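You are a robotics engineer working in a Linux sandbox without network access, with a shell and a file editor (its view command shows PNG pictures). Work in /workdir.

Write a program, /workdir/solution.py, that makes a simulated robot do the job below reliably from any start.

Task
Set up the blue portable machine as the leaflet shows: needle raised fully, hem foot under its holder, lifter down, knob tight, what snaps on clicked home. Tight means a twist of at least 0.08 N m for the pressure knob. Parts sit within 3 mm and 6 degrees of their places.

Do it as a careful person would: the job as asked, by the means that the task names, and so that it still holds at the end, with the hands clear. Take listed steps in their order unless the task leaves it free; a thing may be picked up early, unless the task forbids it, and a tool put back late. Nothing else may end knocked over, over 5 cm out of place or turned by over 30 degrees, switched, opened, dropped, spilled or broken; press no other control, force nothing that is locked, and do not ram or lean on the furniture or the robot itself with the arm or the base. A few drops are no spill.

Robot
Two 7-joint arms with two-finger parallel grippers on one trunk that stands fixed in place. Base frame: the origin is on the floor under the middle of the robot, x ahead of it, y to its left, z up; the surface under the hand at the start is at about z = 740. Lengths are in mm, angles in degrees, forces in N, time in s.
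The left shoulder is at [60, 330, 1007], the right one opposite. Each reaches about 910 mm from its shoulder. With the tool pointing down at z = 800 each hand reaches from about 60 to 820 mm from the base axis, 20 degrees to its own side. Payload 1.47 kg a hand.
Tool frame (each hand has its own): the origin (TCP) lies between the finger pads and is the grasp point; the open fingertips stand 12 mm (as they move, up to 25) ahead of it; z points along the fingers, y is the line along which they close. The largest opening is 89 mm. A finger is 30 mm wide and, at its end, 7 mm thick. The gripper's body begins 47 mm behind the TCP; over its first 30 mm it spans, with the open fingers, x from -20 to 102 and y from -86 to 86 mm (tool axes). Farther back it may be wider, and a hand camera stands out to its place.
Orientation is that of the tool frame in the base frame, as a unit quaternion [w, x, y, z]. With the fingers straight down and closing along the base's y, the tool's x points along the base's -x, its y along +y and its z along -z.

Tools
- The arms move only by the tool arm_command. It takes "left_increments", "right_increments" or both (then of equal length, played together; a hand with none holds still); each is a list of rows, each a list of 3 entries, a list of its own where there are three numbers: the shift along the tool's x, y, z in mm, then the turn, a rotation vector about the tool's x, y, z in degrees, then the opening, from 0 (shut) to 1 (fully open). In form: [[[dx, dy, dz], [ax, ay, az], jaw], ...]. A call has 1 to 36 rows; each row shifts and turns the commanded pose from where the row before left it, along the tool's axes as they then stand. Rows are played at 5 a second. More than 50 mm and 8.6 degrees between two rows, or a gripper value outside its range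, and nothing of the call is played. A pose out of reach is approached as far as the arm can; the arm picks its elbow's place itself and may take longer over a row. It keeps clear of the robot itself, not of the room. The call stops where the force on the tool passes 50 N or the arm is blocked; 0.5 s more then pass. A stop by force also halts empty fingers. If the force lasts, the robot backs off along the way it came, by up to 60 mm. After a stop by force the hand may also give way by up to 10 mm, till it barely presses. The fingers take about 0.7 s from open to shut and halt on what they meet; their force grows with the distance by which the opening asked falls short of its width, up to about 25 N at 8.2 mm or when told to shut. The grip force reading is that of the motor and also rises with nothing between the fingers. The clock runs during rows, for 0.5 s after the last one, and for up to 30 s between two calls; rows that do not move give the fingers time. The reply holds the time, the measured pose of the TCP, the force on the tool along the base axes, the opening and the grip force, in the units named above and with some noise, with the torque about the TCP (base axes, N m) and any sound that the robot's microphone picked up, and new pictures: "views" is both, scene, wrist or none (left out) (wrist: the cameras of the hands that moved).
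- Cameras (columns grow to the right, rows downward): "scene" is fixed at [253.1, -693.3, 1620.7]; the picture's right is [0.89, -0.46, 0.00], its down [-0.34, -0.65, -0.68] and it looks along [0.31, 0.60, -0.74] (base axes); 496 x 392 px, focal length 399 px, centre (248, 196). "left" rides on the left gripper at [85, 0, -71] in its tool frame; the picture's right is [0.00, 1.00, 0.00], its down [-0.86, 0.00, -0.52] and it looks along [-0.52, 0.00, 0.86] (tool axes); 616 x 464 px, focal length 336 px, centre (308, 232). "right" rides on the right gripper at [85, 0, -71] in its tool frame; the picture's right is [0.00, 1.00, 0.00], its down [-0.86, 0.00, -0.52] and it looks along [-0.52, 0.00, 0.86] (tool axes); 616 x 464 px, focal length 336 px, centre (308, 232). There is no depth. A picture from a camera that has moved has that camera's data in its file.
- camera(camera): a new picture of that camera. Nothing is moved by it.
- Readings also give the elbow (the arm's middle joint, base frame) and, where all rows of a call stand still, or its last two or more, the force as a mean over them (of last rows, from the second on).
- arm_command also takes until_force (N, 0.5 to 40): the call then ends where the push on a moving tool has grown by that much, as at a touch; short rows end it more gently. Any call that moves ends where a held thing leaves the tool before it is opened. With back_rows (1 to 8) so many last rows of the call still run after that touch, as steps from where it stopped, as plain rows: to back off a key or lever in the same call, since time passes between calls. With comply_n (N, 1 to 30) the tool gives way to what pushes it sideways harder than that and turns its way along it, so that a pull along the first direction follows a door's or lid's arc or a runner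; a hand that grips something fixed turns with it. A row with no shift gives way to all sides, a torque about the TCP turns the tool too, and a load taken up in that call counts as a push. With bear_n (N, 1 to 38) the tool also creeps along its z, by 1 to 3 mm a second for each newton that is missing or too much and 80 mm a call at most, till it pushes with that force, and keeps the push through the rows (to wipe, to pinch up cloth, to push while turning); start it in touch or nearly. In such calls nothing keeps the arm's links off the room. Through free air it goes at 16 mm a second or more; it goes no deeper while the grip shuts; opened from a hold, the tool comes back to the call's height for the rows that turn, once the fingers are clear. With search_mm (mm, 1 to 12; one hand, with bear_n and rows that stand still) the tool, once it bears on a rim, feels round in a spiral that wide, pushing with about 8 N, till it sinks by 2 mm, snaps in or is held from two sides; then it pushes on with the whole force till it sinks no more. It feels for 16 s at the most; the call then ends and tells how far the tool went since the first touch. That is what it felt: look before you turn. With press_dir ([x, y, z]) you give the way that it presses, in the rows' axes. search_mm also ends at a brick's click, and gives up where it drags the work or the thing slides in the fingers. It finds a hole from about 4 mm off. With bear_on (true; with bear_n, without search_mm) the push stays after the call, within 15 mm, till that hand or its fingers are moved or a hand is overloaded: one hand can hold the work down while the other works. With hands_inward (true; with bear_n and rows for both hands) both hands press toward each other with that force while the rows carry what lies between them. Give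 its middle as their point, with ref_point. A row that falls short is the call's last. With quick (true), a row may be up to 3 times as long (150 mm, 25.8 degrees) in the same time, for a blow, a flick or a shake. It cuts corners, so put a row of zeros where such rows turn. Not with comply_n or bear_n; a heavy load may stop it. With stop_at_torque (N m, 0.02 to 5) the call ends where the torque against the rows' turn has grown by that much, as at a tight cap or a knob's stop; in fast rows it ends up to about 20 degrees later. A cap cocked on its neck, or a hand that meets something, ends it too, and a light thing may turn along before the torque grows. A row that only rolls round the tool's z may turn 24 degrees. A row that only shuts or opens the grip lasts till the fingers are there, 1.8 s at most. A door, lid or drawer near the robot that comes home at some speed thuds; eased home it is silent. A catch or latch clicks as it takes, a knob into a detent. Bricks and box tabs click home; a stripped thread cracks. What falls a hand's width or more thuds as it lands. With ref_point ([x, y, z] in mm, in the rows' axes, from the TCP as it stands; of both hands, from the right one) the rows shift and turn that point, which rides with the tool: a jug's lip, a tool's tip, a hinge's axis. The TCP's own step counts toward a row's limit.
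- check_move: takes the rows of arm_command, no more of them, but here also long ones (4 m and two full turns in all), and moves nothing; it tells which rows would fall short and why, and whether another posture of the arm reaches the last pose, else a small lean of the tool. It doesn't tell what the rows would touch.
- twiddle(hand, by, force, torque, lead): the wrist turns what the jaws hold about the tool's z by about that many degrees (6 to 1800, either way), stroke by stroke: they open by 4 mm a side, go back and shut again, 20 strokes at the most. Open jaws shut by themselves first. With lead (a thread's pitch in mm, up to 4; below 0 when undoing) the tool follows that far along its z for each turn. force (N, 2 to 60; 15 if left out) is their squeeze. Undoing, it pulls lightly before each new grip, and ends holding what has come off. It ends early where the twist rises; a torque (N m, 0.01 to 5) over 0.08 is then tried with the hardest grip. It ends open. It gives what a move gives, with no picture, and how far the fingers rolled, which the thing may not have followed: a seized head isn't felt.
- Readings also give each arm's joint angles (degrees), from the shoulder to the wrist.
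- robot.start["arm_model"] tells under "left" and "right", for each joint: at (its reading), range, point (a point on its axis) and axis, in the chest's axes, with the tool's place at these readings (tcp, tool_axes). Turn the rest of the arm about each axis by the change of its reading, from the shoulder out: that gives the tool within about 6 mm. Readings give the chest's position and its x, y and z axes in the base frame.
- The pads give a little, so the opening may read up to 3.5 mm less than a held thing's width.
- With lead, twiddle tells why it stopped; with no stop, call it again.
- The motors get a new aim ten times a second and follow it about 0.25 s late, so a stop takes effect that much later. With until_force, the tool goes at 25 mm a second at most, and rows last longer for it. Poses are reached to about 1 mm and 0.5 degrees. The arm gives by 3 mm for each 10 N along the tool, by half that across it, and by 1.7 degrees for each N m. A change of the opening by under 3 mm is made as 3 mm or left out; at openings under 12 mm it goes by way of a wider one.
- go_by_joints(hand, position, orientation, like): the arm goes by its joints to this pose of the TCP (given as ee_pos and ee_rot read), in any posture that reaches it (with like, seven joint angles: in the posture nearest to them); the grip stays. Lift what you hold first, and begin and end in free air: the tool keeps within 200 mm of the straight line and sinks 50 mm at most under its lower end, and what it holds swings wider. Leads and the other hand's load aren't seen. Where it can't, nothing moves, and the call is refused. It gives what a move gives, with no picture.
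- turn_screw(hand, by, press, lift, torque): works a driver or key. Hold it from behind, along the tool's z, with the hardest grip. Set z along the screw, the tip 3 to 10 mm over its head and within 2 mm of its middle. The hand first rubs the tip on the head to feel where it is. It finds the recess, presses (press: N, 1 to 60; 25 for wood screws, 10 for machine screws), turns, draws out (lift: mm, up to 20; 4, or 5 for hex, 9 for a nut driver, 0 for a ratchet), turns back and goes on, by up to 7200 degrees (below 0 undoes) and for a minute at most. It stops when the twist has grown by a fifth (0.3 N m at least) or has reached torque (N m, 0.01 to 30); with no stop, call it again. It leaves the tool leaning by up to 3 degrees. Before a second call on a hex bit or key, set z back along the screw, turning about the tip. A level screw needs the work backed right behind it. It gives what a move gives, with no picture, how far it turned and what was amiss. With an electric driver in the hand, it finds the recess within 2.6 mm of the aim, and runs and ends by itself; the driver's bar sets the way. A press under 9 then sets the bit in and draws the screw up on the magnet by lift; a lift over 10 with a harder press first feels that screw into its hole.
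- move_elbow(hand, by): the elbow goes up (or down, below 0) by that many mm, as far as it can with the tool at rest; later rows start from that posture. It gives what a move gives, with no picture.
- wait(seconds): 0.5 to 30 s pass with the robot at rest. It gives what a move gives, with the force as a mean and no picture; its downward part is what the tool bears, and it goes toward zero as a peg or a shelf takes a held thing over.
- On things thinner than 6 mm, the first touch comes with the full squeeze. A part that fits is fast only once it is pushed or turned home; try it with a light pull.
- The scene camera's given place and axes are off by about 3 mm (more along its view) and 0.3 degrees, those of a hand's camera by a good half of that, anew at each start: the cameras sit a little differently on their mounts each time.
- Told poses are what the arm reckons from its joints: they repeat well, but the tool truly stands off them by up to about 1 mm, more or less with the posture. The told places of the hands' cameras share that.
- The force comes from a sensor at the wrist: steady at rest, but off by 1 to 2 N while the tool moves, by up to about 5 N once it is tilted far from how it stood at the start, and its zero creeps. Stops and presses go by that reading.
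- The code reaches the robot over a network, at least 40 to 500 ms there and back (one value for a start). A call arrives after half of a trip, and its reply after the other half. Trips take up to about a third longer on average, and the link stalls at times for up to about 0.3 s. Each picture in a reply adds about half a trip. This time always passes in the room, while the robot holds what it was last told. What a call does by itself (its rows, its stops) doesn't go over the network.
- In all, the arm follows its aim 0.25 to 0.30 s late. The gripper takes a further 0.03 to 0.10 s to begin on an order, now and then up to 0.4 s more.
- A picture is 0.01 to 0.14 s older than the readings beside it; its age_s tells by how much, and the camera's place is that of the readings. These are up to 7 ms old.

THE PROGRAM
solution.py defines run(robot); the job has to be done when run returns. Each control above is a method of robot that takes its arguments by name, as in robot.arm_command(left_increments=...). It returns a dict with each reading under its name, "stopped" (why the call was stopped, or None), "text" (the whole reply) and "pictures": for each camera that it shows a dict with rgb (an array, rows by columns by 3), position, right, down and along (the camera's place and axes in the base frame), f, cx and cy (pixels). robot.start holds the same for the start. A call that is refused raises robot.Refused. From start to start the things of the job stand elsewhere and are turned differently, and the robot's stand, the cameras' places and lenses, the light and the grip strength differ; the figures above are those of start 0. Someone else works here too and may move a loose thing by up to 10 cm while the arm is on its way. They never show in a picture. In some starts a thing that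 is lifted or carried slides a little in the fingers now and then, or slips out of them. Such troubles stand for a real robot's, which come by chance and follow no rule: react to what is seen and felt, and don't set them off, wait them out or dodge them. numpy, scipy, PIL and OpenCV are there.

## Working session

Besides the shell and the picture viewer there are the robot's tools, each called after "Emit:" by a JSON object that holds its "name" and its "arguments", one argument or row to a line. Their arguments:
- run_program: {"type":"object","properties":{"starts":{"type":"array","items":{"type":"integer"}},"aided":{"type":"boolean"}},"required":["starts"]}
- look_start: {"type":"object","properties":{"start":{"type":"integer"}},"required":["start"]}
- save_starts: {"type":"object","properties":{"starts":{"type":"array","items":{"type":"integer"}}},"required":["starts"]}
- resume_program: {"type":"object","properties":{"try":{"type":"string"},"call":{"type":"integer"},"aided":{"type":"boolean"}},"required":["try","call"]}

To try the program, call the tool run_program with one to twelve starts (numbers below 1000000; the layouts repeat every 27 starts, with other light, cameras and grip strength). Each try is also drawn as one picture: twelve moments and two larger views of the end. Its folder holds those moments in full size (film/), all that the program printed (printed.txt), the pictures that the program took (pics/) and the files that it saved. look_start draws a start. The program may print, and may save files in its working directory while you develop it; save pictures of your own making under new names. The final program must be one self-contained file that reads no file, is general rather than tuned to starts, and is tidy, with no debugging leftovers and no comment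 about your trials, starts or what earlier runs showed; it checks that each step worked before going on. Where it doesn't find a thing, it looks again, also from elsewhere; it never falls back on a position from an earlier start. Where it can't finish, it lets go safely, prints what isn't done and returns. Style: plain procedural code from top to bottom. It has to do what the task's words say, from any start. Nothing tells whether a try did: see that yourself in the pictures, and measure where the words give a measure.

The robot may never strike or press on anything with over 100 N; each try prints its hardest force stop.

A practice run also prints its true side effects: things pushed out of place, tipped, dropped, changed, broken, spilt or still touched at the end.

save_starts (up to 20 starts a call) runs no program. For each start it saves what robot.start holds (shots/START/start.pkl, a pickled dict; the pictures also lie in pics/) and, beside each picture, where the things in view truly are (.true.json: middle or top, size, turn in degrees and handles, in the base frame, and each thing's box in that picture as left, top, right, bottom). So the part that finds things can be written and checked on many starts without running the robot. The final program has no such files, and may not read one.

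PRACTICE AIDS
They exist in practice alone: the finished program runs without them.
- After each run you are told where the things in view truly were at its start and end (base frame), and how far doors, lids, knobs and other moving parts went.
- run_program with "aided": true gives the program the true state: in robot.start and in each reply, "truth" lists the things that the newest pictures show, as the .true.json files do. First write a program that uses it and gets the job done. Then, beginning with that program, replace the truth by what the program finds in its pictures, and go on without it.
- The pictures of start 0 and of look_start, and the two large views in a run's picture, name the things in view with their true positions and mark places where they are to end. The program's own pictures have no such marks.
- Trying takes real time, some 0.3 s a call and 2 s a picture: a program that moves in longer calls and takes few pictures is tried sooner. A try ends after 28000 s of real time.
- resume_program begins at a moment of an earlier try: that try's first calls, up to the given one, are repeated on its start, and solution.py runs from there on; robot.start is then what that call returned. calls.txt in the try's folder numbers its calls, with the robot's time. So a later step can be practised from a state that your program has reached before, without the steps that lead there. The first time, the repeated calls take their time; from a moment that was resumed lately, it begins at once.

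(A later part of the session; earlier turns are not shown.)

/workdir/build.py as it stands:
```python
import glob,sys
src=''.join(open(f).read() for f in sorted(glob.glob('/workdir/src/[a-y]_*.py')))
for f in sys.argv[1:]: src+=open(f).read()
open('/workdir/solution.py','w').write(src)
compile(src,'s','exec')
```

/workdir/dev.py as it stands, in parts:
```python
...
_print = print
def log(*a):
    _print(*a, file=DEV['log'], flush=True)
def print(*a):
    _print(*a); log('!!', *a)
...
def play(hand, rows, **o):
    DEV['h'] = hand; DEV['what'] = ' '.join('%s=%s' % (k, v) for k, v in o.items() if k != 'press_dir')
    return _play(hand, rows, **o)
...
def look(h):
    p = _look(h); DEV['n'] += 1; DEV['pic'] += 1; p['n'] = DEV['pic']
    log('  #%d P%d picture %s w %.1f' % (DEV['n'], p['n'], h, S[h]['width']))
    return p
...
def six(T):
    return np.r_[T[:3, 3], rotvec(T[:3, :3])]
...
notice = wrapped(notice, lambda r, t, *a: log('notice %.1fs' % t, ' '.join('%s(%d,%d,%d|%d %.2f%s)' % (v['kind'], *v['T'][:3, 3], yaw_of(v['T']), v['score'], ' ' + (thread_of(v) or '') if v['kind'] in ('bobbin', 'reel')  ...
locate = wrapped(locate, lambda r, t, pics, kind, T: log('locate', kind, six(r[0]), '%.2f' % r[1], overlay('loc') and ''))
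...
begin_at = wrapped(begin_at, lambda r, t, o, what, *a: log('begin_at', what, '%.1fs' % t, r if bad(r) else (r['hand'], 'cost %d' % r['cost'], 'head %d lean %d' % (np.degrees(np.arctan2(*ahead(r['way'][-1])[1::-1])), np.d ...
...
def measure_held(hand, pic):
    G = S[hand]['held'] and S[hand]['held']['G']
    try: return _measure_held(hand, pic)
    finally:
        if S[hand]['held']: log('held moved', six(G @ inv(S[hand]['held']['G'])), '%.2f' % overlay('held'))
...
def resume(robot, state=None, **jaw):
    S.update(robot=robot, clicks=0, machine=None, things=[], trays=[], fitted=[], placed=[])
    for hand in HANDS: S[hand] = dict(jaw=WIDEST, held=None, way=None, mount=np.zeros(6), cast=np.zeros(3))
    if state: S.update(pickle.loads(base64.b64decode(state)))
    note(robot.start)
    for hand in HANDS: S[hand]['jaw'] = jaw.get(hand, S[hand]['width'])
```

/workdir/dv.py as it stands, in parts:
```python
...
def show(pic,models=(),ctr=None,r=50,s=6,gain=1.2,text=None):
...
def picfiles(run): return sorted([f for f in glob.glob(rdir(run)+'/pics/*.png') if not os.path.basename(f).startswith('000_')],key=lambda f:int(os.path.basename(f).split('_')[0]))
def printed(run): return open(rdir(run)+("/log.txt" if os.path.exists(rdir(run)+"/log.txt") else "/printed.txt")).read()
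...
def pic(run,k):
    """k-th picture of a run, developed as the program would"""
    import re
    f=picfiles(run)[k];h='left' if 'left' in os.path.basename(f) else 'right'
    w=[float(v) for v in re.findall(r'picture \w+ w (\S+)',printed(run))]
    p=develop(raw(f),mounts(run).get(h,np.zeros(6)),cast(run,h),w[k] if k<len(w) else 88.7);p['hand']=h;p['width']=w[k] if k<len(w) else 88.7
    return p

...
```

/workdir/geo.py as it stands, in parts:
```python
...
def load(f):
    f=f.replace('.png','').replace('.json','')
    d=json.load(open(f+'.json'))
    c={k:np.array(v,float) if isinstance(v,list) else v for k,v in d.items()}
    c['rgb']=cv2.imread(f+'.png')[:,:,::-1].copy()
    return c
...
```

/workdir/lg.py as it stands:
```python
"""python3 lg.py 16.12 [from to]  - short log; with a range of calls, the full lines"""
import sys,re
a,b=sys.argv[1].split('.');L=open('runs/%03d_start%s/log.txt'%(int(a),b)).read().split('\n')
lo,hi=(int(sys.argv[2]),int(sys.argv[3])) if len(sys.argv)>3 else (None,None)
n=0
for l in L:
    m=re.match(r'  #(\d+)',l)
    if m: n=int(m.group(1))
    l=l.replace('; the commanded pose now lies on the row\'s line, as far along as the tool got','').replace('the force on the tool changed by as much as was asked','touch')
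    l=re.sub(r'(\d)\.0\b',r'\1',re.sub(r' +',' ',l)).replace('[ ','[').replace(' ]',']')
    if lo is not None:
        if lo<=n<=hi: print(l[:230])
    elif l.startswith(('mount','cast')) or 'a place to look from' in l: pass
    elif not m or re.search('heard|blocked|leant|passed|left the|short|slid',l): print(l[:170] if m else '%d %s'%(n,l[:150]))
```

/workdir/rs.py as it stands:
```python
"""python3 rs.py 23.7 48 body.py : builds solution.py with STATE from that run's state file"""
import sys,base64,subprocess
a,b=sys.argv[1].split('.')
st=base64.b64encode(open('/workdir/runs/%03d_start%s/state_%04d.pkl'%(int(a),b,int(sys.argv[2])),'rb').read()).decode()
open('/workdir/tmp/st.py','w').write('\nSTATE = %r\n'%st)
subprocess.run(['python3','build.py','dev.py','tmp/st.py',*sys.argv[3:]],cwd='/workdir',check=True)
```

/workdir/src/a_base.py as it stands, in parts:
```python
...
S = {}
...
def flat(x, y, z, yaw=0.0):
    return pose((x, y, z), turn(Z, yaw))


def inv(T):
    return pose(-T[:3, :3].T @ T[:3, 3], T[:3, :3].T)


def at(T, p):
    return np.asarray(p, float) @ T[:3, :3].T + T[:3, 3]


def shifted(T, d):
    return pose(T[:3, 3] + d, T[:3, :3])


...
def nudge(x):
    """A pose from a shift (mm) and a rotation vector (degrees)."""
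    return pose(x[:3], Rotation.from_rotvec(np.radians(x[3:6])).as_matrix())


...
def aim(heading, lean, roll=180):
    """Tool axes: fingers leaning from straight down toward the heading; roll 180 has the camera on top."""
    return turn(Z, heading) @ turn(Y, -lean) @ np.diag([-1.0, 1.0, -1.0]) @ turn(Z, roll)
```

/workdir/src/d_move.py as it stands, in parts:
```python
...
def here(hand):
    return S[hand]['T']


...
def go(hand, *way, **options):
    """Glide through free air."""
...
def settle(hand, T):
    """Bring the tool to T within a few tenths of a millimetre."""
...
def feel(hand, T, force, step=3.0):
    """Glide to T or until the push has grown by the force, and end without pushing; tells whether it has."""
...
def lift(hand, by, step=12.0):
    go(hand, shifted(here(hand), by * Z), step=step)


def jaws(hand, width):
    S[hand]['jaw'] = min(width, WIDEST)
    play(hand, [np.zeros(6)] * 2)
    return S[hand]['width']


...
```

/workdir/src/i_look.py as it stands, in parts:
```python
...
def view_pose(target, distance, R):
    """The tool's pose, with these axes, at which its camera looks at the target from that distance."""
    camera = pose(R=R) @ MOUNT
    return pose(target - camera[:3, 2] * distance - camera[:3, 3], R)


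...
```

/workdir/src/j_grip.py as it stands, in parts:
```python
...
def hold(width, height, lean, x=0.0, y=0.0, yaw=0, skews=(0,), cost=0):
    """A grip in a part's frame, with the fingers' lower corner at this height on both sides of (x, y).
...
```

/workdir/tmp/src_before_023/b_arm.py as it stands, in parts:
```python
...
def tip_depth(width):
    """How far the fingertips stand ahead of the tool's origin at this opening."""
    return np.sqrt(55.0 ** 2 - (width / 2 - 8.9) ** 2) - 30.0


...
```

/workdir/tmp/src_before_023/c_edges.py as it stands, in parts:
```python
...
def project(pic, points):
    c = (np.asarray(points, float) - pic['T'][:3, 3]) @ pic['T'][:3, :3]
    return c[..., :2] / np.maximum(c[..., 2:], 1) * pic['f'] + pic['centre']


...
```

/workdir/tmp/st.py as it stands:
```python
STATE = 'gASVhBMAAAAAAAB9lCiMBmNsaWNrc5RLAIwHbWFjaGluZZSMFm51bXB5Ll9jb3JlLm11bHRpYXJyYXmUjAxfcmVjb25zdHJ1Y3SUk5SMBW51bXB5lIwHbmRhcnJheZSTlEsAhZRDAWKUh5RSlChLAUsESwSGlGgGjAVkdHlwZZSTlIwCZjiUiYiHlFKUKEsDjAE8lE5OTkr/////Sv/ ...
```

Emit:
{"name": "resume_program", "arguments": {
  "try": "023_start7",
  "call": 113
}}

```text
start 7: the program ran to its end; ended at 198 s after 29 calls; force stops 0; side effects: portable bar is still touched; portable foot is still touched; picture: runs/024_start7/film.png
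truly, at the start (base frame, mm): bobbin case middle [533.0, 311.0, 750.0], turned -109.0 degrees; wound bobbin middle [501.0, 248.0, 750.0], turned -109.0 degrees; bed extension middle [390.0, -143.0, 765.0], turned -151.0 degrees; rolled hem foot middle [462.0, 336.0, 758.0], turned -109.0 degrees; spool felt middle [555.0, -400.0, 754.0], turned -70.0 degrees; cotton reel middle [673.0, -358.0, 765.0], turned -70.0 degrees; spool felt middle [577.0, -462.0, 754.0], turned -70.0 degrees; cotton reel middle [694.0, -419.0, 765.0], turned -70.0 degrees; hook cover middle [437.0, 117.0, 746.0], turned -99.0 degrees; unwound bobbin middle [444.0, 267.0, 750.0], turned -109.0 degrees; pressure knob middle [545.0, 215.0, 752.0], turned -109.0 degrees; spool post middle [729.0, -338.0, 784.0], turned -70.0 degrees; spool cap middle [613.0, -379.0, 751.0], turned -70.0 degrees; spool post middle [746.0, -385.0, 784.0], turned -70.0 degrees; spool cap middle [635.0, -441.0, 751.0], turned -70.0 degrees; foot lifter middle [611.0, -27.0, 890.0], turned to 0.1 degrees (shut 0.0, open 50.0)
truly, at the end (base frame, mm): bobbin case middle [533.0, 311.0, 750.0], turned -109.0 degrees; wound bobbin middle [501.0, 248.0, 750.0], turned -109.0 degrees; bed extension middle [390.0, -143.0, 765.0], turned -151.0 degrees; rolled hem foot middle [637.0, 34.0, 807.0], turned -89.0 degrees; spool felt middle [555.0, -400.0, 754.0], turned -70.0 degrees; cotton reel middle [673.0, -358.0, 765.0], turned -70.0 degrees; spool felt middle [577.0, -462.0, 754.0], turned -70.0 degrees; cotton reel middle [694.0, -419.0, 765.0], turned -70.0 degrees; hook cover middle [437.0, 117.0, 746.0], turned -99.0 degrees; unwound bobbin middle [444.0, 267.0, 750.0], turned -109.0 degrees; pressure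 knob middle [545.0, 215.0, 752.0], turned -109.0 degrees; spool cap middle [613.0, -379.0, 751.0], turned -70.0 degrees; spool post middle [746.0, -385.0, 784.0], turned -70.0 degrees; spool cap middle [635.0, -441.0, 751.0], turned -70.0 degrees; foot lifter middle [611.0, -27.0, 889.0], turned to 0.9 degrees (shut 0.0, open 50.0); portable machine middle [626.0, -46.0, 866.0], turned -90.0 degrees
truly, parts that move: foot lifter turns from 0 (shut) to 50 (open) degrees: 0.1 at the start, 0.1 to 0.9 on the way, 0.9 at the end; balance wheel turns from 0 (shut) to 200 (open) degrees: -0 at the start, -0 to 106.6 on the way, 100.1 at the end; foot holder slides from 0 (shut) to 9 (open) mm: 0.1 at the start, 0.1 to 0.2 on the way, 0.2 at the end
```

```bash
cd /workdir; python3 lg.py 24.7 0 40; python3 - <<'EOF'
from dv import *
M=flat(593.4,34.6,740,-.21)
fs=picfiles('24.7');print(fs)
ims=[]
for k in range(len(fs)):
    p=pic('24.7',k)
    ims.append(show(p,[at(M,[(44,0,62),(44,0,82),(44,0,102),(44,0,122),(62,0,62),(62,0,82)])],ctr=project(p,at(M,(40,0,92))),r=70,s=5,gain=1.8))
cv2.imwrite('tmp/o.png',np.vstack([np.hstack(ims[:2]),np.hstack(ims[2:4])]))
EOF
```

```text
 #1 t164 r [439.9 -313.6 1169.7] F [-0.7 -0.2 -0.1] tz 0.00 w 88.4 travel 
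 #2 t166 r [447.2 -136.8 882.2] F [-0.7 -0.5 0.4] tz -0.04 w 88.4 
 #3 t168 r [472.3 -96.4 915.2] F [-1.4 -1.2 0.4] tz 0.05 w 88.4 
 refused [-76, 41, 86, 155, 147, 44, 156] [-48, 48, 65, 137, 147, 46, 154] it found no way there; nothing moved
 #4 t169 r [472.1 -96.7 954.6] F [-1.2 -1. 0.4] tz 0.06 w 88.4 
 refused [-84, 44, 98, 154, 152, 36, 155] [-48, 48, 65, 137, 147, 46, 154] it found no way there; nothing moved
 #5 t170 r [472.4 -97.6 994.5] F [-1.5 -0.7 0.5] tz 0.06 w 88.4 
 refused [-89, 48, 106, 152, 158, 28, 151] [-48, 48, 65, 137, 147, 46, 154] it found no way there; nothing moved
 #6 t172 r [473. -97.5 1035.3] F [-1.4 -0.8 0.4] tz 0.06 w 88.4 
 refused [-93, 49, 114, 149, 164, 22, 150] [-48, 48, 65, 137, 147, 46, 154] it found no way there; nothing moved
travel refused
 #7 t174 r [542.5 -411.2 941.4] F [-1.4 -1. 0.3] tz 0.03 w 88.4 travel 
 #8 t176 r [490.9 -457.8 821.2] F [-1.2 -0.5 0.1] tz -0.01 w 88.4 
 #9 t179 r [478.8 -192.9 951.6] F [-1.2 -0.3 0.4] tz 0.03 w 88.4 
 OTHER POSTURE [-46, -4, 46, 167, -34, -52, 29] [-28, 50, 42, 148, -35, -72, -30] [-61, 103, 78, 155, -4, -51, -103]
 #10 t182 r [516.5 -86.7 909.9] F [-1.3 -0.9 0.5] tz 0.07 w 88.4 
 #11 t185 r [463.3 -114.5 1060.5] F [-1.3 -0.9 0.5] tz 0.05 w 88.4 
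 #12 t187 r [517.2 -86.1 909.7] F [-1.3 -1.1 0.6] tz 0.07 w 88.4 
begin_at view 2.4s ('right', 'cost 138', 'head 45 lean 85', [-30, 51, 44, 148, -34, -72, -32])
 #13 t188 r [517.1 -86.4 910.2] F [-1.3 -1.1 0.6] tz 0.07 w 88.4 
 #14 P0 picture right w 88.4
 #15 t190 r [543.5 -77.5 893.1] F [-1. -1.1 0.5] tz 0.05 w 88.4 travel 
begin_at view 0.2s ('right', 'cost 148', 'head 50 lean 85', [-14, 48, 24, 137, -43, -74, -14])
 #16 t190 r [543.1 -77.4 892.8] F [-1.3 -1. 0.6] tz 0.06 w 88.4 
 #17 P1 picture right w 88.4
 #18 t192 l [620.9 32.9 830.5] F [-4.8 1.6 1.4] tz -0.02 w 10.8 
[-0.07, -0.01, -0.12]
 #19 t193 l [621. 32.9 830.5] F [-6.3 1.5 1.5] tz -0.02 w 10.8 
[-0.07, -0.04, -0.13]
 #20 t195 l [621.1 32.9 830.4] F [-8.2 2.8 2.3] tz -0.03 w 10.8 
[-0.06, 0, -0.08]
 #21 t196 l [621.2 33. 830.2] F [-11.1 3.1 2.6] tz -0.04 w 10.8 
[-0.05, -0.06, -0.01]
 #22 t197 r [542.5 -77.8 892.6] F [-1.4 -0.9 0.5] tz 0.06 w 88.4 
 #23 P2 picture right w 88.4
 #24 t198 l [621.2 33. 830.2] F [-11.2 3. 2.6] tz -0.04 w 10.8 
 #25 P3 picture left w 10.8

['/workdir/runs/024_start7/pics/159_right.png', '/workdir/runs/024_start7/pics/162_right.png', '/workdir/runs/024_start7/pics/169_right.png', '/workdir/runs/024_start7/pics/171_left.png']
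```

View /workdir/tmp/o.png

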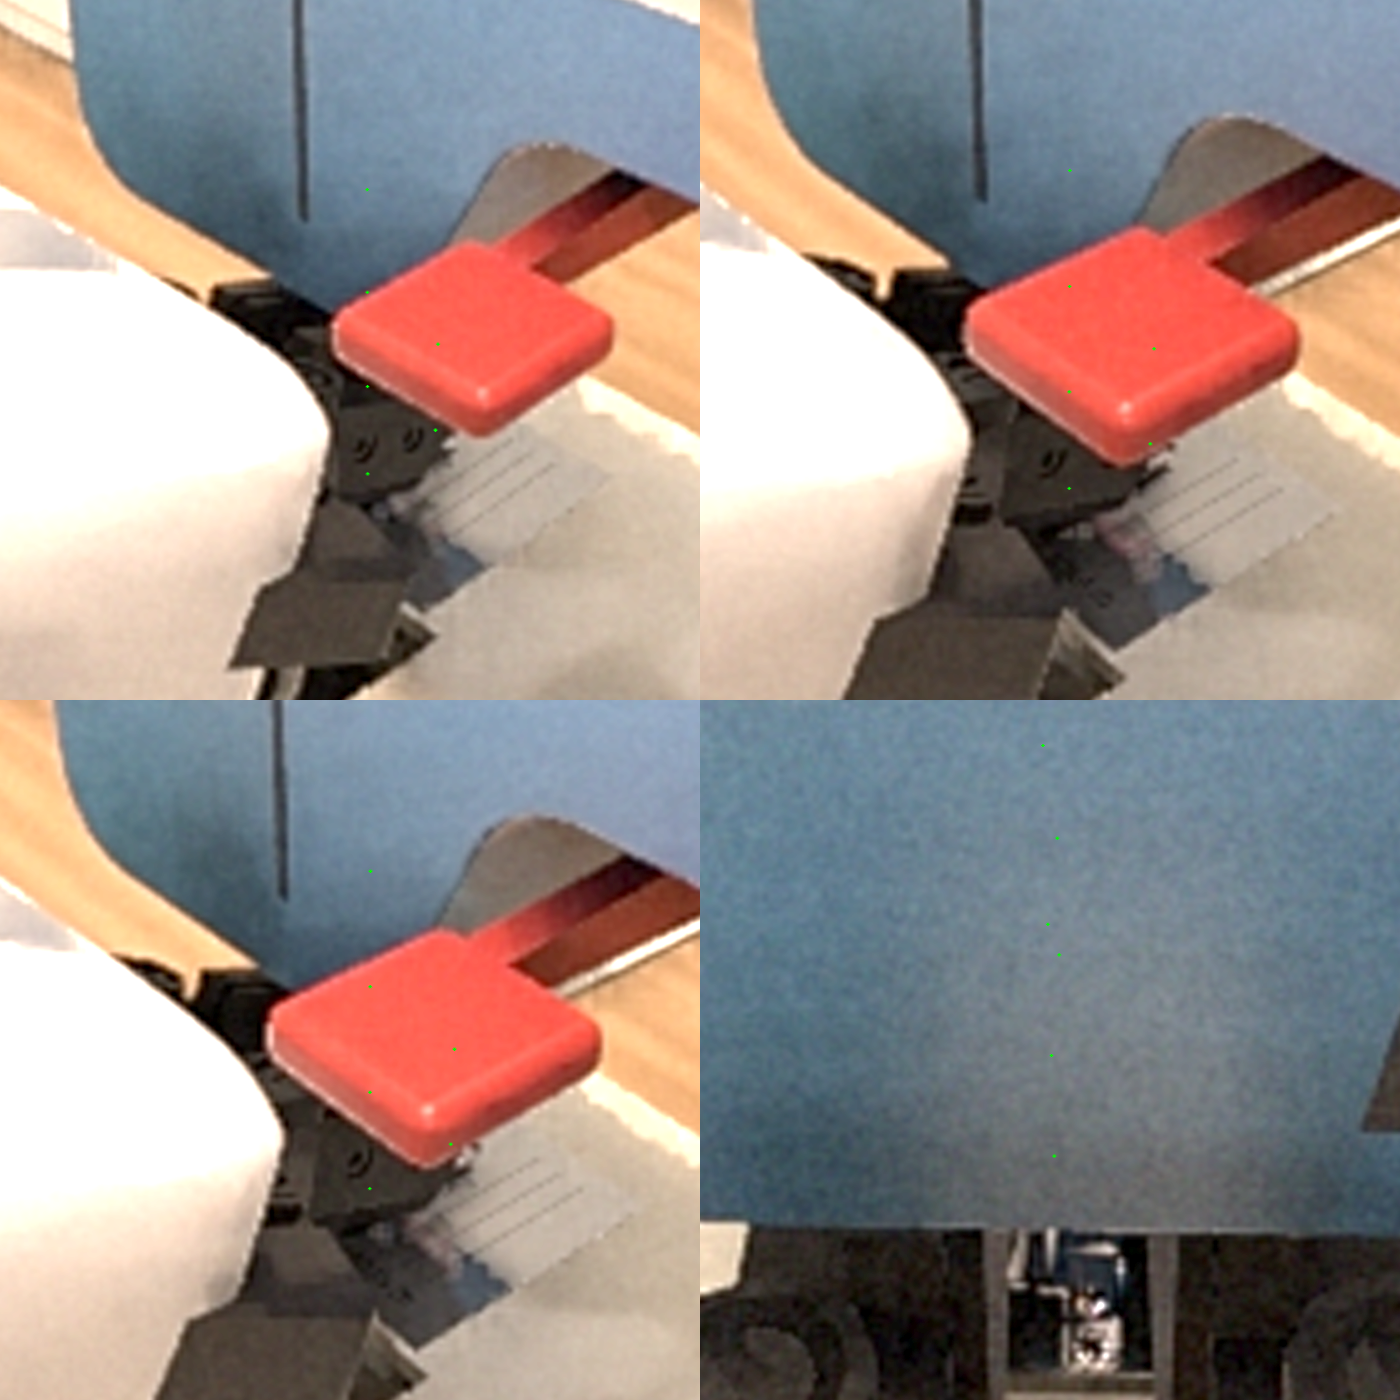

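```bash
cd /workdir; grep -n "locate foot" -B2 runs/023_start7/log.txt | grep -E "picture|locate"; python3 - <<'EOF'
from dv import *
ims=[]
for run,ks,Ps in (('23.7',(11,12,14,15),None),('23.15',(11,12,14,15),None)):
    import re
    L=printed(run)
    for k,v in re.findall(r'P(\d+) picture.*\n(?:notice.*\n)?locate foot \[(.*?)\]',L):
        x=np.array(v.split(),float);P=nudge(x);p=pic(run,int(k))
        c=project(p,P[:3,3]); r=int(np.linalg.norm(project(p,P[:3,3]+24*P[:3,1])-c))
        ims.append(show(p,[at(P,[(a,b,0) for a in (-15,-10,-5,0,5,10,15) for b in (-9,9)])],ctr=c,r=r,s=200/r,gain=1.3)[:400,:400])
        ims[-1]=cv2.resize(ims[-1],(400,400))
cv2.imwrite('tmp/o.png',np.vstack([np.hstack(ims[:4]),np.hstack(ims[4:8])]))
EOF
```

```text
73-  #53 P10 picture left w 88.8
75:locate foot [461.  336.4 756.    0.    0.  -18.6] 0.82 
78-  #56 P11 picture left w 22.8
79:locate foot [461.2 336.1 756.   -0.   -0.  -18.3] 0.89 
116-  #87 P14 picture left w 88.8
118:locate foot [373.6 115.5 740.   -0.    0.   60.4] 0.63 
121-  #90 P15 picture left w 23.6
122:locate foot [373.5 116.  740.   -0.    0.   60.9] 0.72 
```

View /workdir/tmp/o.png

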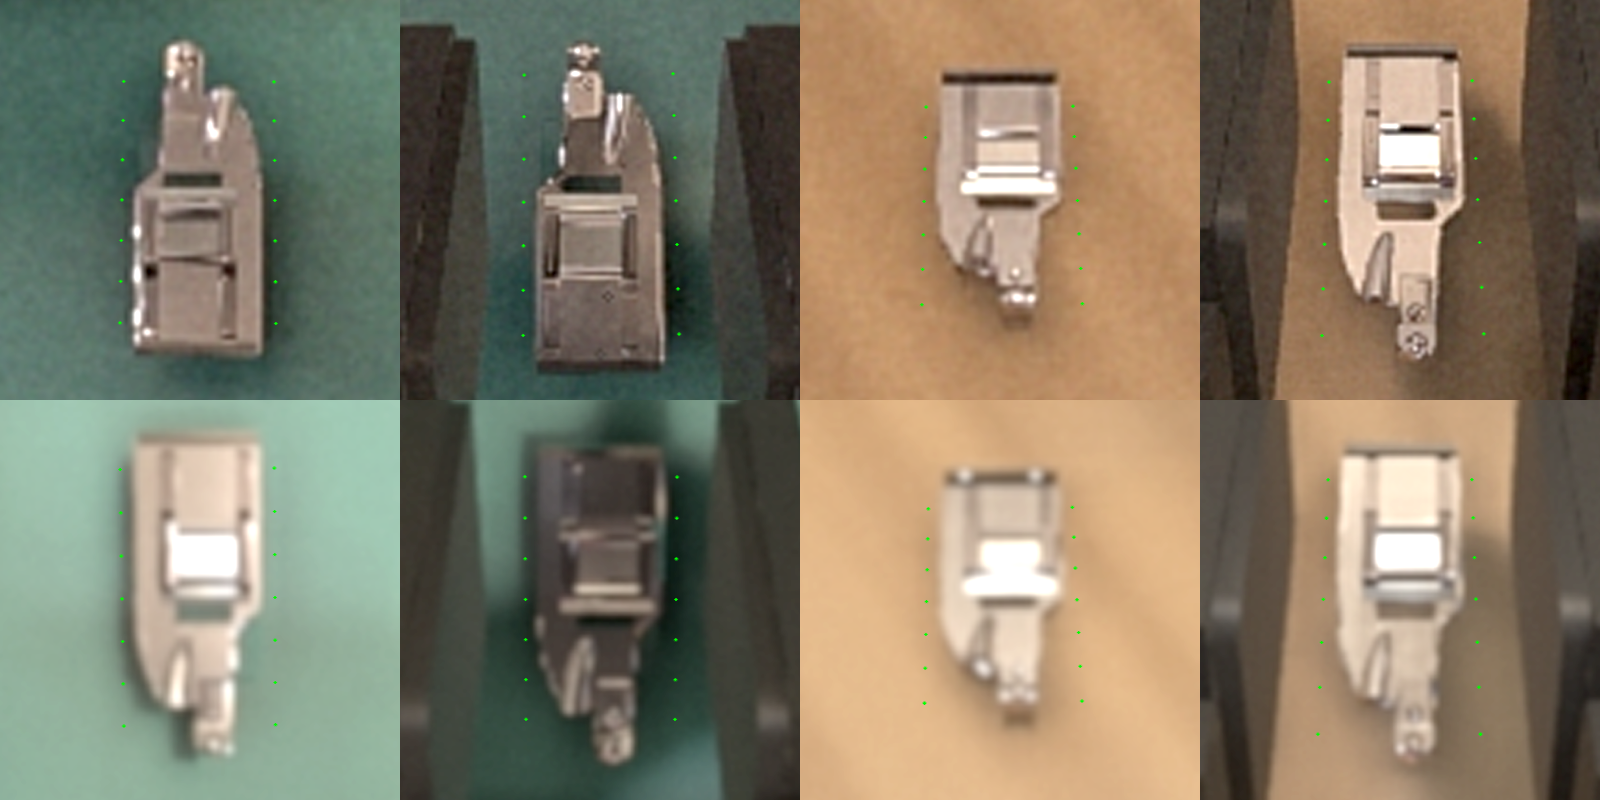

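```bash
cd /workdir; cat > x8.py <<'EOF'
def run(robot):
    resume(robot, STATE, left=0)
    M = S['machine'] = flat(593.4, 34.6, 740, -0.21)
    T = here('left')
    for dy, dz in ((1.2, 0), (2.4, 0), (3.6, 0), (-1.5, 0), (1.8, -1.8), (1.8, 4)):
        A = shifted(T, -7 * X + dy * Y + dz * Z)
        go('left', shifted(here('left'), (A[0, 3] - here('left')[0, 3]) * X), step=5)
        settle('left', A)
        r = feel('left', shifted(A, 17 * X), 3, step=1)
        play('left', [np.zeros(6)] * 3)
        log('probe', dy, dz, r, at(inv(M), here('left')[:3, 3]), S['left']['torque'].tolist())
    go('left', shifted(here('left'), -25 * X), shifted(T, -60 * X + 20 * Z))
    target = at(S['machine'], (55, 0, 82))
    for heads, leans, roll in (((-80, -70, -60), (110, 105, 100, 95), 180), ((-45, -40), (110, 105, 100, 95), 180), ((0,), (110, 105, 100, 95), 180)):
        try:
            plan = begin_at([dict(hand='left', way=[view_pose(target, 140 + more, aim(h, l, roll))], width=12, cost=more + abs(h - heads[0]) + abs(l - leans[0])) for h in heads for l in leans for more in (0, 20, 40, 60)], 'view')
            look('left')
        except Trouble as e: print(e)
    _print('\n' * 2000)
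EOF
python3 rs.py 23.7 48 x8.py
```

```text
(no output)
```

Emit:
{"name": "resume_program", "arguments": {
  "try": "023_start7",
  "call": 113
}}

```text
start 7: the program ran to its end; ended at 239 s after 62 calls; force stops 0; side effects: portable foot is still touched; picture: runs/025_start7/film.png
truly, at the start (base frame, mm): bobbin case middle [533.0, 311.0, 750.0], turned -109.0 degrees; wound bobbin middle [501.0, 248.0, 750.0], turned -109.0 degrees; bed extension middle [390.0, -143.0, 765.0], turned -151.0 degrees; rolled hem foot middle [462.0, 336.0, 758.0], turned -109.0 degrees; spool felt middle [555.0, -400.0, 754.0], turned -70.0 degrees; cotton reel middle [673.0, -358.0, 765.0], turned -70.0 degrees; spool felt middle [577.0, -462.0, 754.0], turned -70.0 degrees; cotton reel middle [694.0, -419.0, 765.0], turned -70.0 degrees; hook cover middle [437.0, 117.0, 746.0], turned -99.0 degrees; unwound bobbin middle [444.0, 267.0, 750.0], turned -109.0 degrees; pressure knob middle [545.0, 215.0, 752.0], turned -109.0 degrees; spool post middle [729.0, -338.0, 784.0], turned -70.0 degrees; spool cap middle [613.0, -379.0, 751.0], turned -70.0 degrees; spool post middle [746.0, -385.0, 784.0], turned -70.0 degrees; spool cap middle [635.0, -441.0, 751.0], turned -70.0 degrees; foot lifter middle [611.0, -27.0, 890.0], turned to 0.1 degrees (shut 0.0, open 50.0)
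truly, at the end (base frame, mm): bobbin case middle [533.0, 311.0, 750.0], turned -109.0 degrees; wound bobbin middle [501.0, 248.0, 750.0], turned -109.0 degrees; bed extension middle [390.0, -143.0, 765.0], turned -151.0 degrees; rolled hem foot middle [571.0, 36.0, 818.0], turned -90.0 degrees; spool felt middle [555.0, -400.0, 754.0], turned -70.0 degrees; cotton reel middle [673.0, -358.0, 765.0], turned -70.0 degrees; spool felt middle [577.0, -462.0, 754.0], turned -70.0 degrees; cotton reel middle [694.0, -419.0, 765.0], turned -70.0 degrees; pressure knob middle [545.0, 215.0, 752.0], turned -109.0 degrees; spool post middle [729.0, -338.0, 784.0], turned -70.0 degrees; spool cap middle [613.0, -379.0, 751.0], turned -70.0 degrees; spool post middle [746.0, -385.0, 784.0], turned -70.0 degrees; spool cap middle [635.0, -441.0, 751.0], turned -70.0 degrees; needle rod middle [632.0, 34.0, 866.0], slid to 20.0 (shut -1.0, open 21.0); foot holder middle [646.0, 36.0, 841.0], slid to 0.0 (shut 0.0, open 9.0); foot lifter middle [607.0, -27.0, 890.0], turned to 0.0 degrees (shut 0.0, open 50.0)
truly, parts that move: foot lifter turns from 0 (shut) to 50 (open) degrees: 0.1 at the start, 0 to 0.1 on the way, 0 at the end; foot holder slides from 0 (shut) to 9 (open) mm: 0.1 at the start, -0 to 0.2 on the way, 0 at the end; balance wheel turns from 0 (shut) to 200 (open) degrees: 100.1 at the start, 100.1 to 100.1 on the way, 100.1 at the end; needle rod slides from -1 (shut) to 21 (open) mm: 20 at the start, 20 to 20 on the way, 20 at the end
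no arm reaches view
```

```bash
cd /workdir; python3 lg.py 25.7 0 80 | grep -E "probe|begin_at|until"; python3 - <<'EOF'
from dv import *
M=flat(593.4,34.6,740,-.21)
fs=picfiles('25.7');print(fs)
ims=[]
for k in range(len(fs)):
    p=pic('25.7',k)
    ims.append(show(p,[at(M,[(x,0,z) for x in (40,50,60,70) for z in (62,72,82,92,102)])],ctr=project(p,at(M,(52,0,85))),r=70,s=5.5,gain=1.8))
cv2.imwrite('tmp/o.png',np.hstack(ims[:3]))
EOF
```

```text
 #5 t168 l [622.7 36.2 829.7] F [-4.1 3.3 1.4] tz 0.00 w 10.8 until_force=3 stopped in row 11 (left hand): touch
probe 1.2 0 True [29.3 1.8 89.8] [-0.04, -0.02, -0.1]
 #12 t176 l [616.3 35.5 830.3] F [-2.6 1. 0.7] tz -0.01 w 10.8 until_force=3 stopped in row 5 (left hand): touch
probe 2.4 0 True [22.9 1. 90.4] [-0.06, -0.04, -0.11]
 #18 t183 l [617.2 36.8 830.7] F [-2.4 0.7 0.5] tz 0.01 w 10.8 until_force=3 stopped in row 6 (left hand): touch
probe 3.6 0 True [23.8 2.2 90.7] [-0.04, 0.03, -0.12]
 #24 t189 l [614.7 33. 829.7] F [-3.1 3.9 1.5] tz -0.01 w 10.8 until_force=3 stopped in row 4 (left hand): touch
probe -1.5 0 True [21.3 -1.3 89.7] [-0.02, -0.01, -0.07]
 #29 t195 l [615.7 34.6 828.8] F [-2.7 0.7 0.7] tz -0.01 w 10.8 until_force=3 stopped in row 6 (left hand): touch
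probe 1.8 -1.8 True [22.3 -0. 88.7] [-0.04, 0, -0.06]
 #35 t202 l [616.3 35.6 834.6] F [-2.5 1.3 0.6] tz -0.00 w 10.8 until_force=3 stopped in row 5 (left hand): touch
probe 1.8 4 True [23. 1.1 94.5] [-0.06, -0.05, -0.12]
begin_at view 1.5s ('left', 'cost 189', 'head -79 lean 95', [9, 54, -17, 100, 106, 103, -150])
begin_at view 0.6s no arm reaches view
begin_at view 0.2s ('left', 'cost 166', 'head 0 lean 95', [11, 47, 37, 133, -148, 104, 155])
['/workdir/runs/025_start7/pics/191_left.png', '/workdir/runs/025_start7/pics/208_left.png']
```

View /workdir/tmp/o.png

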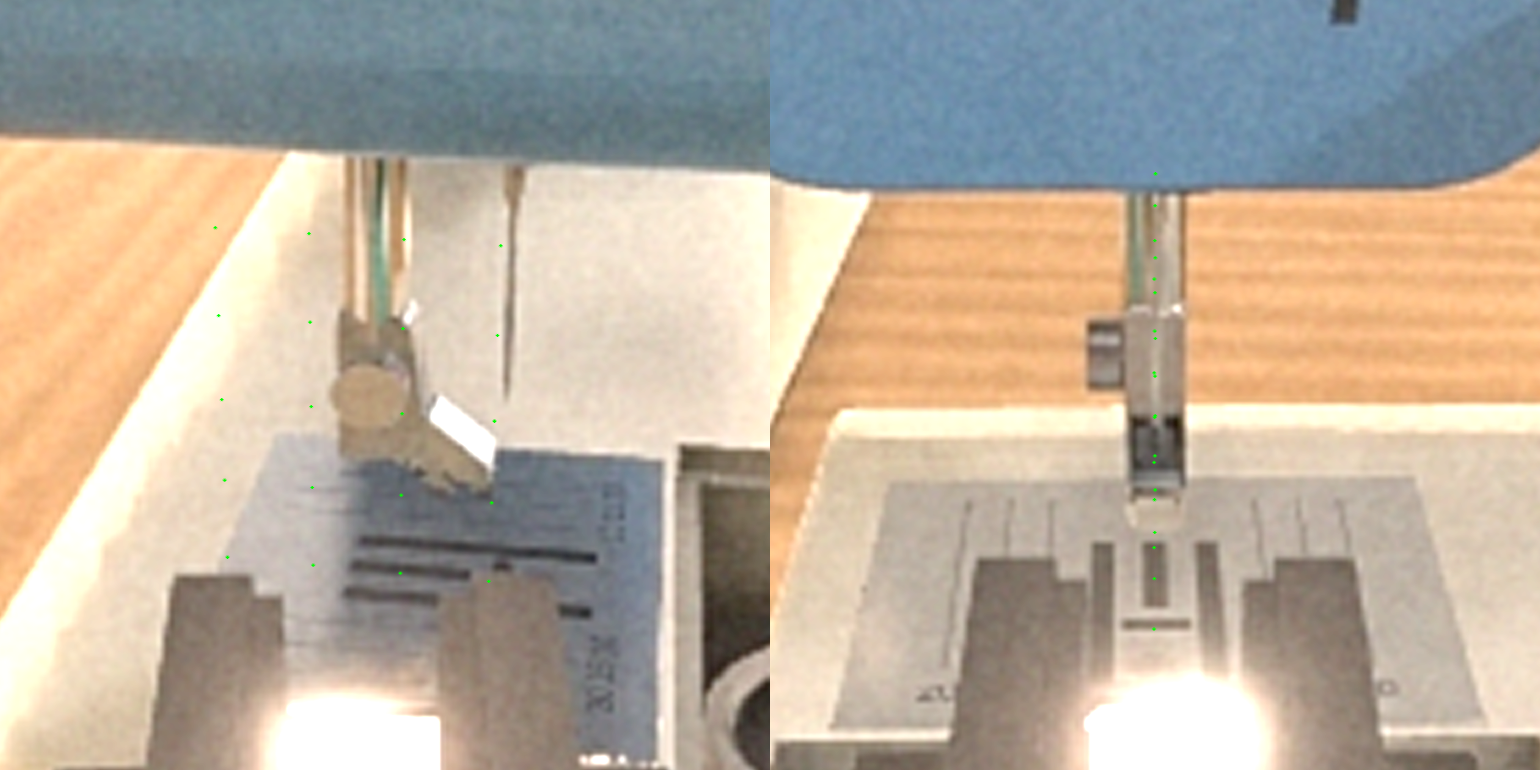

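```bash
cd /workdir; python3 lg.py 25.7 0 24; python3 lg.py 25.7 35 40; cat runs/025_start7/printed.txt | grep -v '^$' | head
```

```text
 #1 t162 l [614.6 33. 830.6] F [-2. 1.1 0.5] tz -0.01 w 10.8 
 #2 t164 l [613.5 34.1 830.3] F [-2.1 1. 0.8] tz -0.01 w 10.8 
 #3 t164 l [613.5 34. 830.3] F [-2.1 0.8 0.7] tz 0.00 w 10.8 
 #4 t166 l [613.5 34. 830.3] F [-2.2 1. 0.7] tz -0.01 w 10.8 
 #5 t168 l [622.7 36.2 829.7] F [-4.1 3.3 1.4] tz 0.00 w 10.8 until_force=3 stopped in row 11 (left hand): touch
 #6 t170 l [622.7 36.3 829.8] F [-3.2 3.5 -0.3] tz 0.00 w 10.8 
probe 1.2 0 True [29.3 1.8 89.8] [-0.04, -0.02, -0.1]
 #7 t170 l [617.4 36.7 829.8] F [4.6 2.4 -1.7] tz 0.01 w 10.8 
 #8 t172 l [610.2 34.2 830.2] F [-1.9 1.1 0.7] tz -0.00 w 10.8 
 #9 t172 l [613.2 35.5 830.5] F [-2. 0.8 1.2] tz 0.00 w 10.8 
 #10 t174 l [613.7 36.5 830.2] F [-2.3 1. 0.6] tz -0.01 w 10.8 
 #11 t174 l [613.6 36.2 830.2] F [-2.2 0.9 0.4] tz -0.00 w 10.8 
 #12 t176 l [616.3 35.5 830.3] F [-2.6 1. 0.7] tz -0.01 w 10.8 until_force=3 stopped in row 5 (left hand): touch
 #13 t177 l [616.3 35.5 830.4] F [-2.7 1. 0.7] tz -0.01 w 10.8 
probe 2.4 0 True [22.9 1. 90.4] [-0.06, -0.04, -0.11]
 #14 t178 l [613.9 35.7 830.2] F [-2.1 1. 0.7] tz -0.01 w 10.8 
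 #15 t179 l [613.8 36.2 830.1] F [-1.9 1. 0.9] tz -0.01 w 10.8 
 #16 t180 l [613.8 36.1 830.1] F [-2.1 1. 0.4] tz -0.01 w 10.8 
 #17 t181 l [613.1 36.7 830.1] F [-1.7 1. 0.7] tz -0.00 w 10.8 
 #18 t183 l [617.2 36.8 830.7] F [-2.4 0.7 0.5] tz 0.01 w 10.8 until_force=3 stopped in row 6 (left hand): touch
 #19 t184 l [617.2 36.7 830.7] F [-2.1 1. 0.9] tz 0.01 w 10.8 
probe 3.6 0 True [23.8 2.2 90.7] [-0.04, 0.03, -0.12]
 #20 t185 l [613.3 36.8 830.5] F [-2. 0.7 0.7] tz -0.00 w 10.8 
 #21 t186 l [614.2 33.1 830.7] F [-2. 2.3 1.1] tz 0.01 w 10.8 
 #22 t187 l [614.3 33. 830.6] F [-1.8 4.5 1.1] tz 0.01 w 10.8 
 #23 t188 l [614.3 33. 830.6] F [-1.9 4.2 1.] tz 0.01 w 10.8 
 #24 t189 l [614.7 33. 829.7] F [-3.1 3.9 1.5] tz -0.01 w 10.8 until_force=3 stopped in row 4 (left hand): touch
 #35 t202 l [616.3 35.6 834.6] F [-2.5 1.3 0.6] tz -0.00 w 10.8 until_force=3 stopped in row 5 (left hand): touch
 #36 t203 l [616.4 35.6 834.5] F [-2.3 1.1 0.5] tz -0.01 w 10.8 
probe 1.8 4 True [23. 1.1 94.5] [-0.06, -0.05, -0.12]
 #37 t204 l [560.5 33.4 849.6] F [-1.9 0.8 0.7] tz 0.01 w 10.8 
 #38 t207 l [413.8 120.1 1130.3] F [-2.1 1.3 0.9] tz -0.00 w 10.8 travel 
 refused [59, -16, 8, 137, 100, -60, -65] [38, 2, -8, 122, 101, 18, -94] it found no way there; nothing moved
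 #39 t209 l [413.8 120.1 1220.7] F [-1.9 0.8 0.9] tz -0.00 w 10.8 
 refused [59, -17, 6, 119, 110, -63, -87] [38, -2, -10, 119, 104, 17, -109] it found no way there; nothing moved
 #40 t210 l [413.4 119.7 1260.1] F [-2.3 1. 0.5] tz 0.00 w 10.8 
no arm reaches view
```

```bash
cd /workdir; cat > x8.py <<'EOF'
def run(robot):
    resume(robot, STATE, left=23)
    M = S['machine'] = flat(593.4, 34.6, 740, -0.21)
    P = flat(373.5, 116, 740, 60.9)
    up = here('left')
    for x, h in ((-11, 1.3), (-7, 1.3), (-3, 1.3), (-7, 2.5), (-7, 0.5), (3, 1.3), (3, 0.4), (-8, 1.3)):
        T = P @ hold(11, h, 68, x)['G']
        go('left', shifted(T, 6 * Z)); feel('left', T, 6); settle('left', T)
        w = jaws('left', 0)
        G = inv(P) @ here('left')
        log('grip', x, h, w, six(inv(T) @ here('left')), S['left']['force'])
        if x == -8: break
        jaws('left', 23)
        go('left', up, rest=2)
        P = locate([look('left')], 'foot', P)[0]
    lift('left', 20, step=5)
    S['left']['held'] = dict(kind='foot', G=G, width=w)
    measure_held('left', look('left'))
    _print('\n' * 2000)
EOF
python3 rs.py 23.7 48 x8.py
```

```text
(no output)
```

Emit:
{"name": "resume_program", "arguments": {
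  "try": "023_start7",
  "call": 90
}}

```text
start 7: the program crashed; ended at 209 s after 74 calls; force stops 0; side effects: none; picture: runs/026_start7/film.png
truly, at the start (base frame, mm): bobbin case middle [533.0, 311.0, 750.0], turned -109.0 degrees; wound bobbin middle [501.0, 248.0, 750.0], turned -109.0 degrees; bed extension middle [390.0, -143.0, 765.0], turned -151.0 degrees; rolled hem foot middle [462.0, 336.0, 758.0], turned -109.0 degrees; spool felt middle [555.0, -400.0, 754.0], turned -70.0 degrees; cotton reel middle [673.0, -358.0, 765.0], turned -70.0 degrees; spool felt middle [577.0, -462.0, 754.0], turned -70.0 degrees; cotton reel middle [694.0, -419.0, 765.0], turned -70.0 degrees; hook cover middle [437.0, 117.0, 746.0], turned -99.0 degrees; unwound bobbin middle [444.0, 267.0, 750.0], turned -109.0 degrees; pressure knob middle [545.0, 215.0, 752.0], turned -109.0 degrees; spool post middle [729.0, -338.0, 784.0], turned -70.0 degrees; spool cap middle [613.0, -379.0, 751.0], turned -70.0 degrees; spool post middle [746.0, -385.0, 784.0], turned -70.0 degrees; spool cap middle [635.0, -441.0, 751.0], turned -70.0 degrees; foot lifter middle [611.0, -27.0, 890.0], turned to 0.1 degrees (shut 0.0, open 50.0)
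truly, at the end (base frame, mm): bobbin case middle [533.0, 311.0, 750.0], turned -109.0 degrees; wound bobbin middle [501.0, 248.0, 750.0], turned -109.0 degrees; bed extension middle [390.0, -143.0, 765.0], turned -151.0 degrees; rolled hem foot middle [378.0, 115.0, 742.0], turned -7.0 degrees; spool felt middle [555.0, -400.0, 754.0], turned -70.0 degrees; cotton reel middle [673.0, -358.0, 765.0], turned -70.0 degrees; spool felt middle [577.0, -462.0, 754.0], turned -70.0 degrees; cotton reel middle [694.0, -419.0, 765.0], turned -70.0 degrees; hook cover middle [437.0, 117.0, 746.0], turned -99.0 degrees; unwound bobbin middle [444.0, 267.0, 750.0], turned -109.0 degrees; pressure knob middle [545.0, 215.0, 752.0], turned -109.0 degrees; spool post middle [729.0, -338.0, 784.0], turned -70.0 degrees; spool cap middle [613.0, -379.0, 751.0], turned -70.0 degrees; spool post middle [746.0, -385.0, 784.0], turned -70.0 degrees; spool cap middle [635.0, -441.0, 751.0], turned -70.0 degrees; hook parts tray middle [531.0, 275.0, 748.0], turned -109.0 degrees
truly, parts that move: foot lifter turns from 0 (shut) to 50 (open) degrees: 0.1 at the start, 0.1 to 0.3 on the way, 0.3 at the end; balance wheel turns from 0 (shut) to 200 (open) degrees: -0 at the start, -0 to 106.6 on the way, 100.1 at the end
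Traceback (most recent call last):
  File "solution.py", line 1826, in run
    lift('left', 20, step=5)
    ~~~~^^^^^^^^^^^^^^^^^^^^
  File "solution.py", line 415, in lift
    go(hand, shifted(here(hand), by * Z), step=step)
    ~~^^^^^^^^^^^^^^^^^^^^^^^^^^^^^^^^^^^^^^^^^^^^^^
  File "solution.py", line 380, in go
    raise Moved(stopped) if 'held thing' not in stopped else Trouble(stopped)
<run_path>.Trouble: stopped in row 3 (left hand): the held thing left the tool; the commanded pose is now the measured one
```

```bash
cd /workdir; python3 lg.py 26.7 0 80 | grep -E "grip|locate"; python3 lg.py 26.7 68 80;
```

```text
grip -11 1.3 0 [0.6 0.7 -0.2 -0.1 0. -0.] [-2.9 3.8 2.1]
locate foot [375.4 116.1 740. -0. 0. 60.] 0.26 
grip -7 1.3 0 [1.3 0.8 0.3 0.3 0.2 -0.2] [-2.2 4.6 5.]
locate foot [375.3 116.5 740. -0. 0. 61.2] 0.48 
grip -3 1.3 0 [-0.1 -0.3 0.1 0. 0.3 0.2] [-2.8 3.9 0.8]
locate foot [374.3 117.4 740. -0. 0. 63.7] 0.49 
grip -7 2.5 0 [0. 0.3 -0.1 -0.2 0.2 0.] [-2.9 3.9 0.7]
locate foot [374.7 116.8 740. -0. 0. 74.1] 0.57 
grip -7 0.5 0 [1.7 0.4 -0. -0.1 0.2 -0.1] [-1.5 4.4 4.8]
locate foot [376.5 115.4 740. -0. 0. 74.9] 0.59 
grip 3 1.3 10.8 [-0.4 0.5 -0.3 0. -0. -0.1] [-2.8 4.2 1.]
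locate foot [376.6 114.9 740. -0. 0. 78.1] 0.83 
grip 3 0.4 11.2 [0.5 0.7 -0.7 -0.1 -0.1 -0.2] [-3.1 4.1 1.]
locate foot [375.8 115.6 740. -0. 0. 78.5] 0.82 
grip -8 1.3 0 [1.1 0.3 -0.2 -0.3 -0. -0.2] [-2.4 4.3 3.1]
 #68 t203 l [371.1 89.8 770.7] F [-3.3 4.2 0.2] tz -0.02 w 22.8 
 #69 t204 l [370.7 90.5 764.9] F [-2.9 4.2 0.4] tz -0.01 w 22.8 until_force=6 
 #70 t205 l [370.9 90.5 764.8] F [-2.9 4.4 0.9] tz -0.01 w 22.8 
 #71 t206 l [370.2 89.6 764.5] F [-2.7 4.3 0.4] tz -0.02 w 22.8 
 #72 t207 l [371. 90.6 764.7] F [-3. 4.4 0.6] tz -0.01 w 22.8 
 #73 t208 l [371. 90.3 765.6] F [-2.4 4.3 3.1] tz -0.02 w 0 
grip -8 1.3 0 [1.1 0.3 -0.2 -0.3 -0. -0.2] [-2.4 4.3 3.1]
 #74 t209 l [370.4 90.7 775.2] F [-3.2 4.8 0.7] tz -0.01 w 0 stopped in row 3 (left hand): the held thing left the tool
```

```bash
cd /workdir; python3 - <<'EOF'
import json,glob
f=glob.glob('shots/0/pics/*left*.true.json')+glob.glob('shots/0/*left*.true.json')
print(f)
d=json.load(open(f[0]))
for t in (d if isinstance(d,list) else d.get('things',d)):
    if 'foot' in str(t.get('name')): print(t)
EOF
cat > x8.py <<'EOF'
def run(robot):
    resume(robot, STATE, left=23)
    M = S['machine'] = flat(593.4, 34.6, 740, -0.21)
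    P = flat(373.5, 116, 740, 60.9)
    up = here('left')
    for x, h in ((1.5, 1.3), (0.5, 1.3), (-0.5, 1.3), (-1.5, 1.3), (-0.5, 0.3), (0.5, 2.5), (1, 3.5), (1, 4.5), (10, 1.3), (13, 1.3)):
        T = P @ hold(11, h, 68, x)['G']
        go('left', shifted(T, 6 * Z)); feel('left', T, 6); settle('left', T)
        w = jaws('left', 0)
        log('grip', x, h, w, 'corner', at(inv(P) @ here('left'), (-15, 0, tip_depth(11))), S['left']['force'])
        jaws('left', 23)
        go('left', up, rest=2)
        P = locate([look('left')], 'foot', P)[0]
    T = P @ hold(11, 0, 68, 3)['G']
    go('left', shifted(T, 3 * Z), rest=2)
    for k in range(10):
        play('left', [np.r_[-0.7 * Z @ T[:3, :3], 0, 0, 0]] + [np.zeros(6)] * 2)
        log('down', at(inv(P) @ here('left'), (-15, 0, tip_depth(23))), S['left']['force'])
        if S['left']['force'][2] > 6: break
    _print('\n' * 2000)
EOF
python3 rs.py 23.7 48 x8.py
```

```text
['shots/0/pics/000_left.true.json']
{'name': 'rolled hem foot', 'centre': [566.0, 304.0, 758.0], 'size': [15.0, 37.0, 5.0], 'yaw': -69.0, 'tilt': 0, 'foot_top_z': [756.0, 761.0], 'box': [392, 227, 403, 246]}
```

Emit:
{"name": "resume_program", "arguments": {
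  "try": "023_start7",
  "call": 90
}}

```text
start 7: the program ran to its end; ended at 241 s after 107 calls; force stops 0; side effects: none; picture: runs/027_start7/film.png
truly, at the start (base frame, mm): bobbin case middle [533.0, 311.0, 750.0], turned -109.0 degrees; wound bobbin middle [501.0, 248.0, 750.0], turned -109.0 degrees; bed extension middle [390.0, -143.0, 765.0], turned -151.0 degrees; rolled hem foot middle [462.0, 336.0, 758.0], turned -109.0 degrees; spool felt middle [555.0, -400.0, 754.0], turned -70.0 degrees; cotton reel middle [673.0, -358.0, 765.0], turned -70.0 degrees; spool felt middle [577.0, -462.0, 754.0], turned -70.0 degrees; cotton reel middle [694.0, -419.0, 765.0], turned -70.0 degrees; hook cover middle [437.0, 117.0, 746.0], turned -99.0 degrees; unwound bobbin middle [444.0, 267.0, 750.0], turned -109.0 degrees; pressure knob middle [545.0, 215.0, 752.0], turned -109.0 degrees; spool post middle [729.0, -338.0, 784.0], turned -70.0 degrees; spool cap middle [613.0, -379.0, 751.0], turned -70.0 degrees; spool post middle [746.0, -385.0, 784.0], turned -70.0 degrees; spool cap middle [635.0, -441.0, 751.0], turned -70.0 degrees; foot lifter middle [611.0, -27.0, 890.0], turned to 0.1 degrees (shut 0.0, open 50.0)
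truly, at the end (base frame, mm): bobbin case middle [533.0, 311.0, 750.0], turned -109.0 degrees; wound bobbin middle [501.0, 248.0, 750.0], turned -109.0 degrees; bed extension middle [390.0, -143.0, 765.0], turned -151.0 degrees; rolled hem foot middle [373.0, 118.0, 742.0], turned -23.0 degrees; spool felt middle [555.0, -400.0, 754.0], turned -70.0 degrees; cotton reel middle [673.0, -358.0, 765.0], turned -70.0 degrees; spool felt middle [577.0, -462.0, 754.0], turned -70.0 degrees; cotton reel middle [694.0, -419.0, 765.0], turned -70.0 degrees; hook cover middle [437.0, 117.0, 746.0], turned -99.0 degrees; unwound bobbin middle [444.0, 267.0, 750.0], turned -109.0 degrees; pressure knob middle [545.0, 215.0, 752.0], turned -109.0 degrees; spool post middle [729.0, -338.0, 784.0], turned -70.0 degrees; spool cap middle [613.0, -379.0, 751.0], turned -70.0 degrees; spool post middle [746.0, -385.0, 784.0], turned -70.0 degrees; spool cap middle [635.0, -441.0, 751.0], turned -70.0 degrees; hook parts tray middle [531.0, 275.0, 748.0], turned -109.0 degrees
truly, parts that move: foot lifter turns from 0 (shut) to 50 (open) degrees: 0.1 at the start, 0.1 to 0.1 on the way, 0.1 at the end
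```

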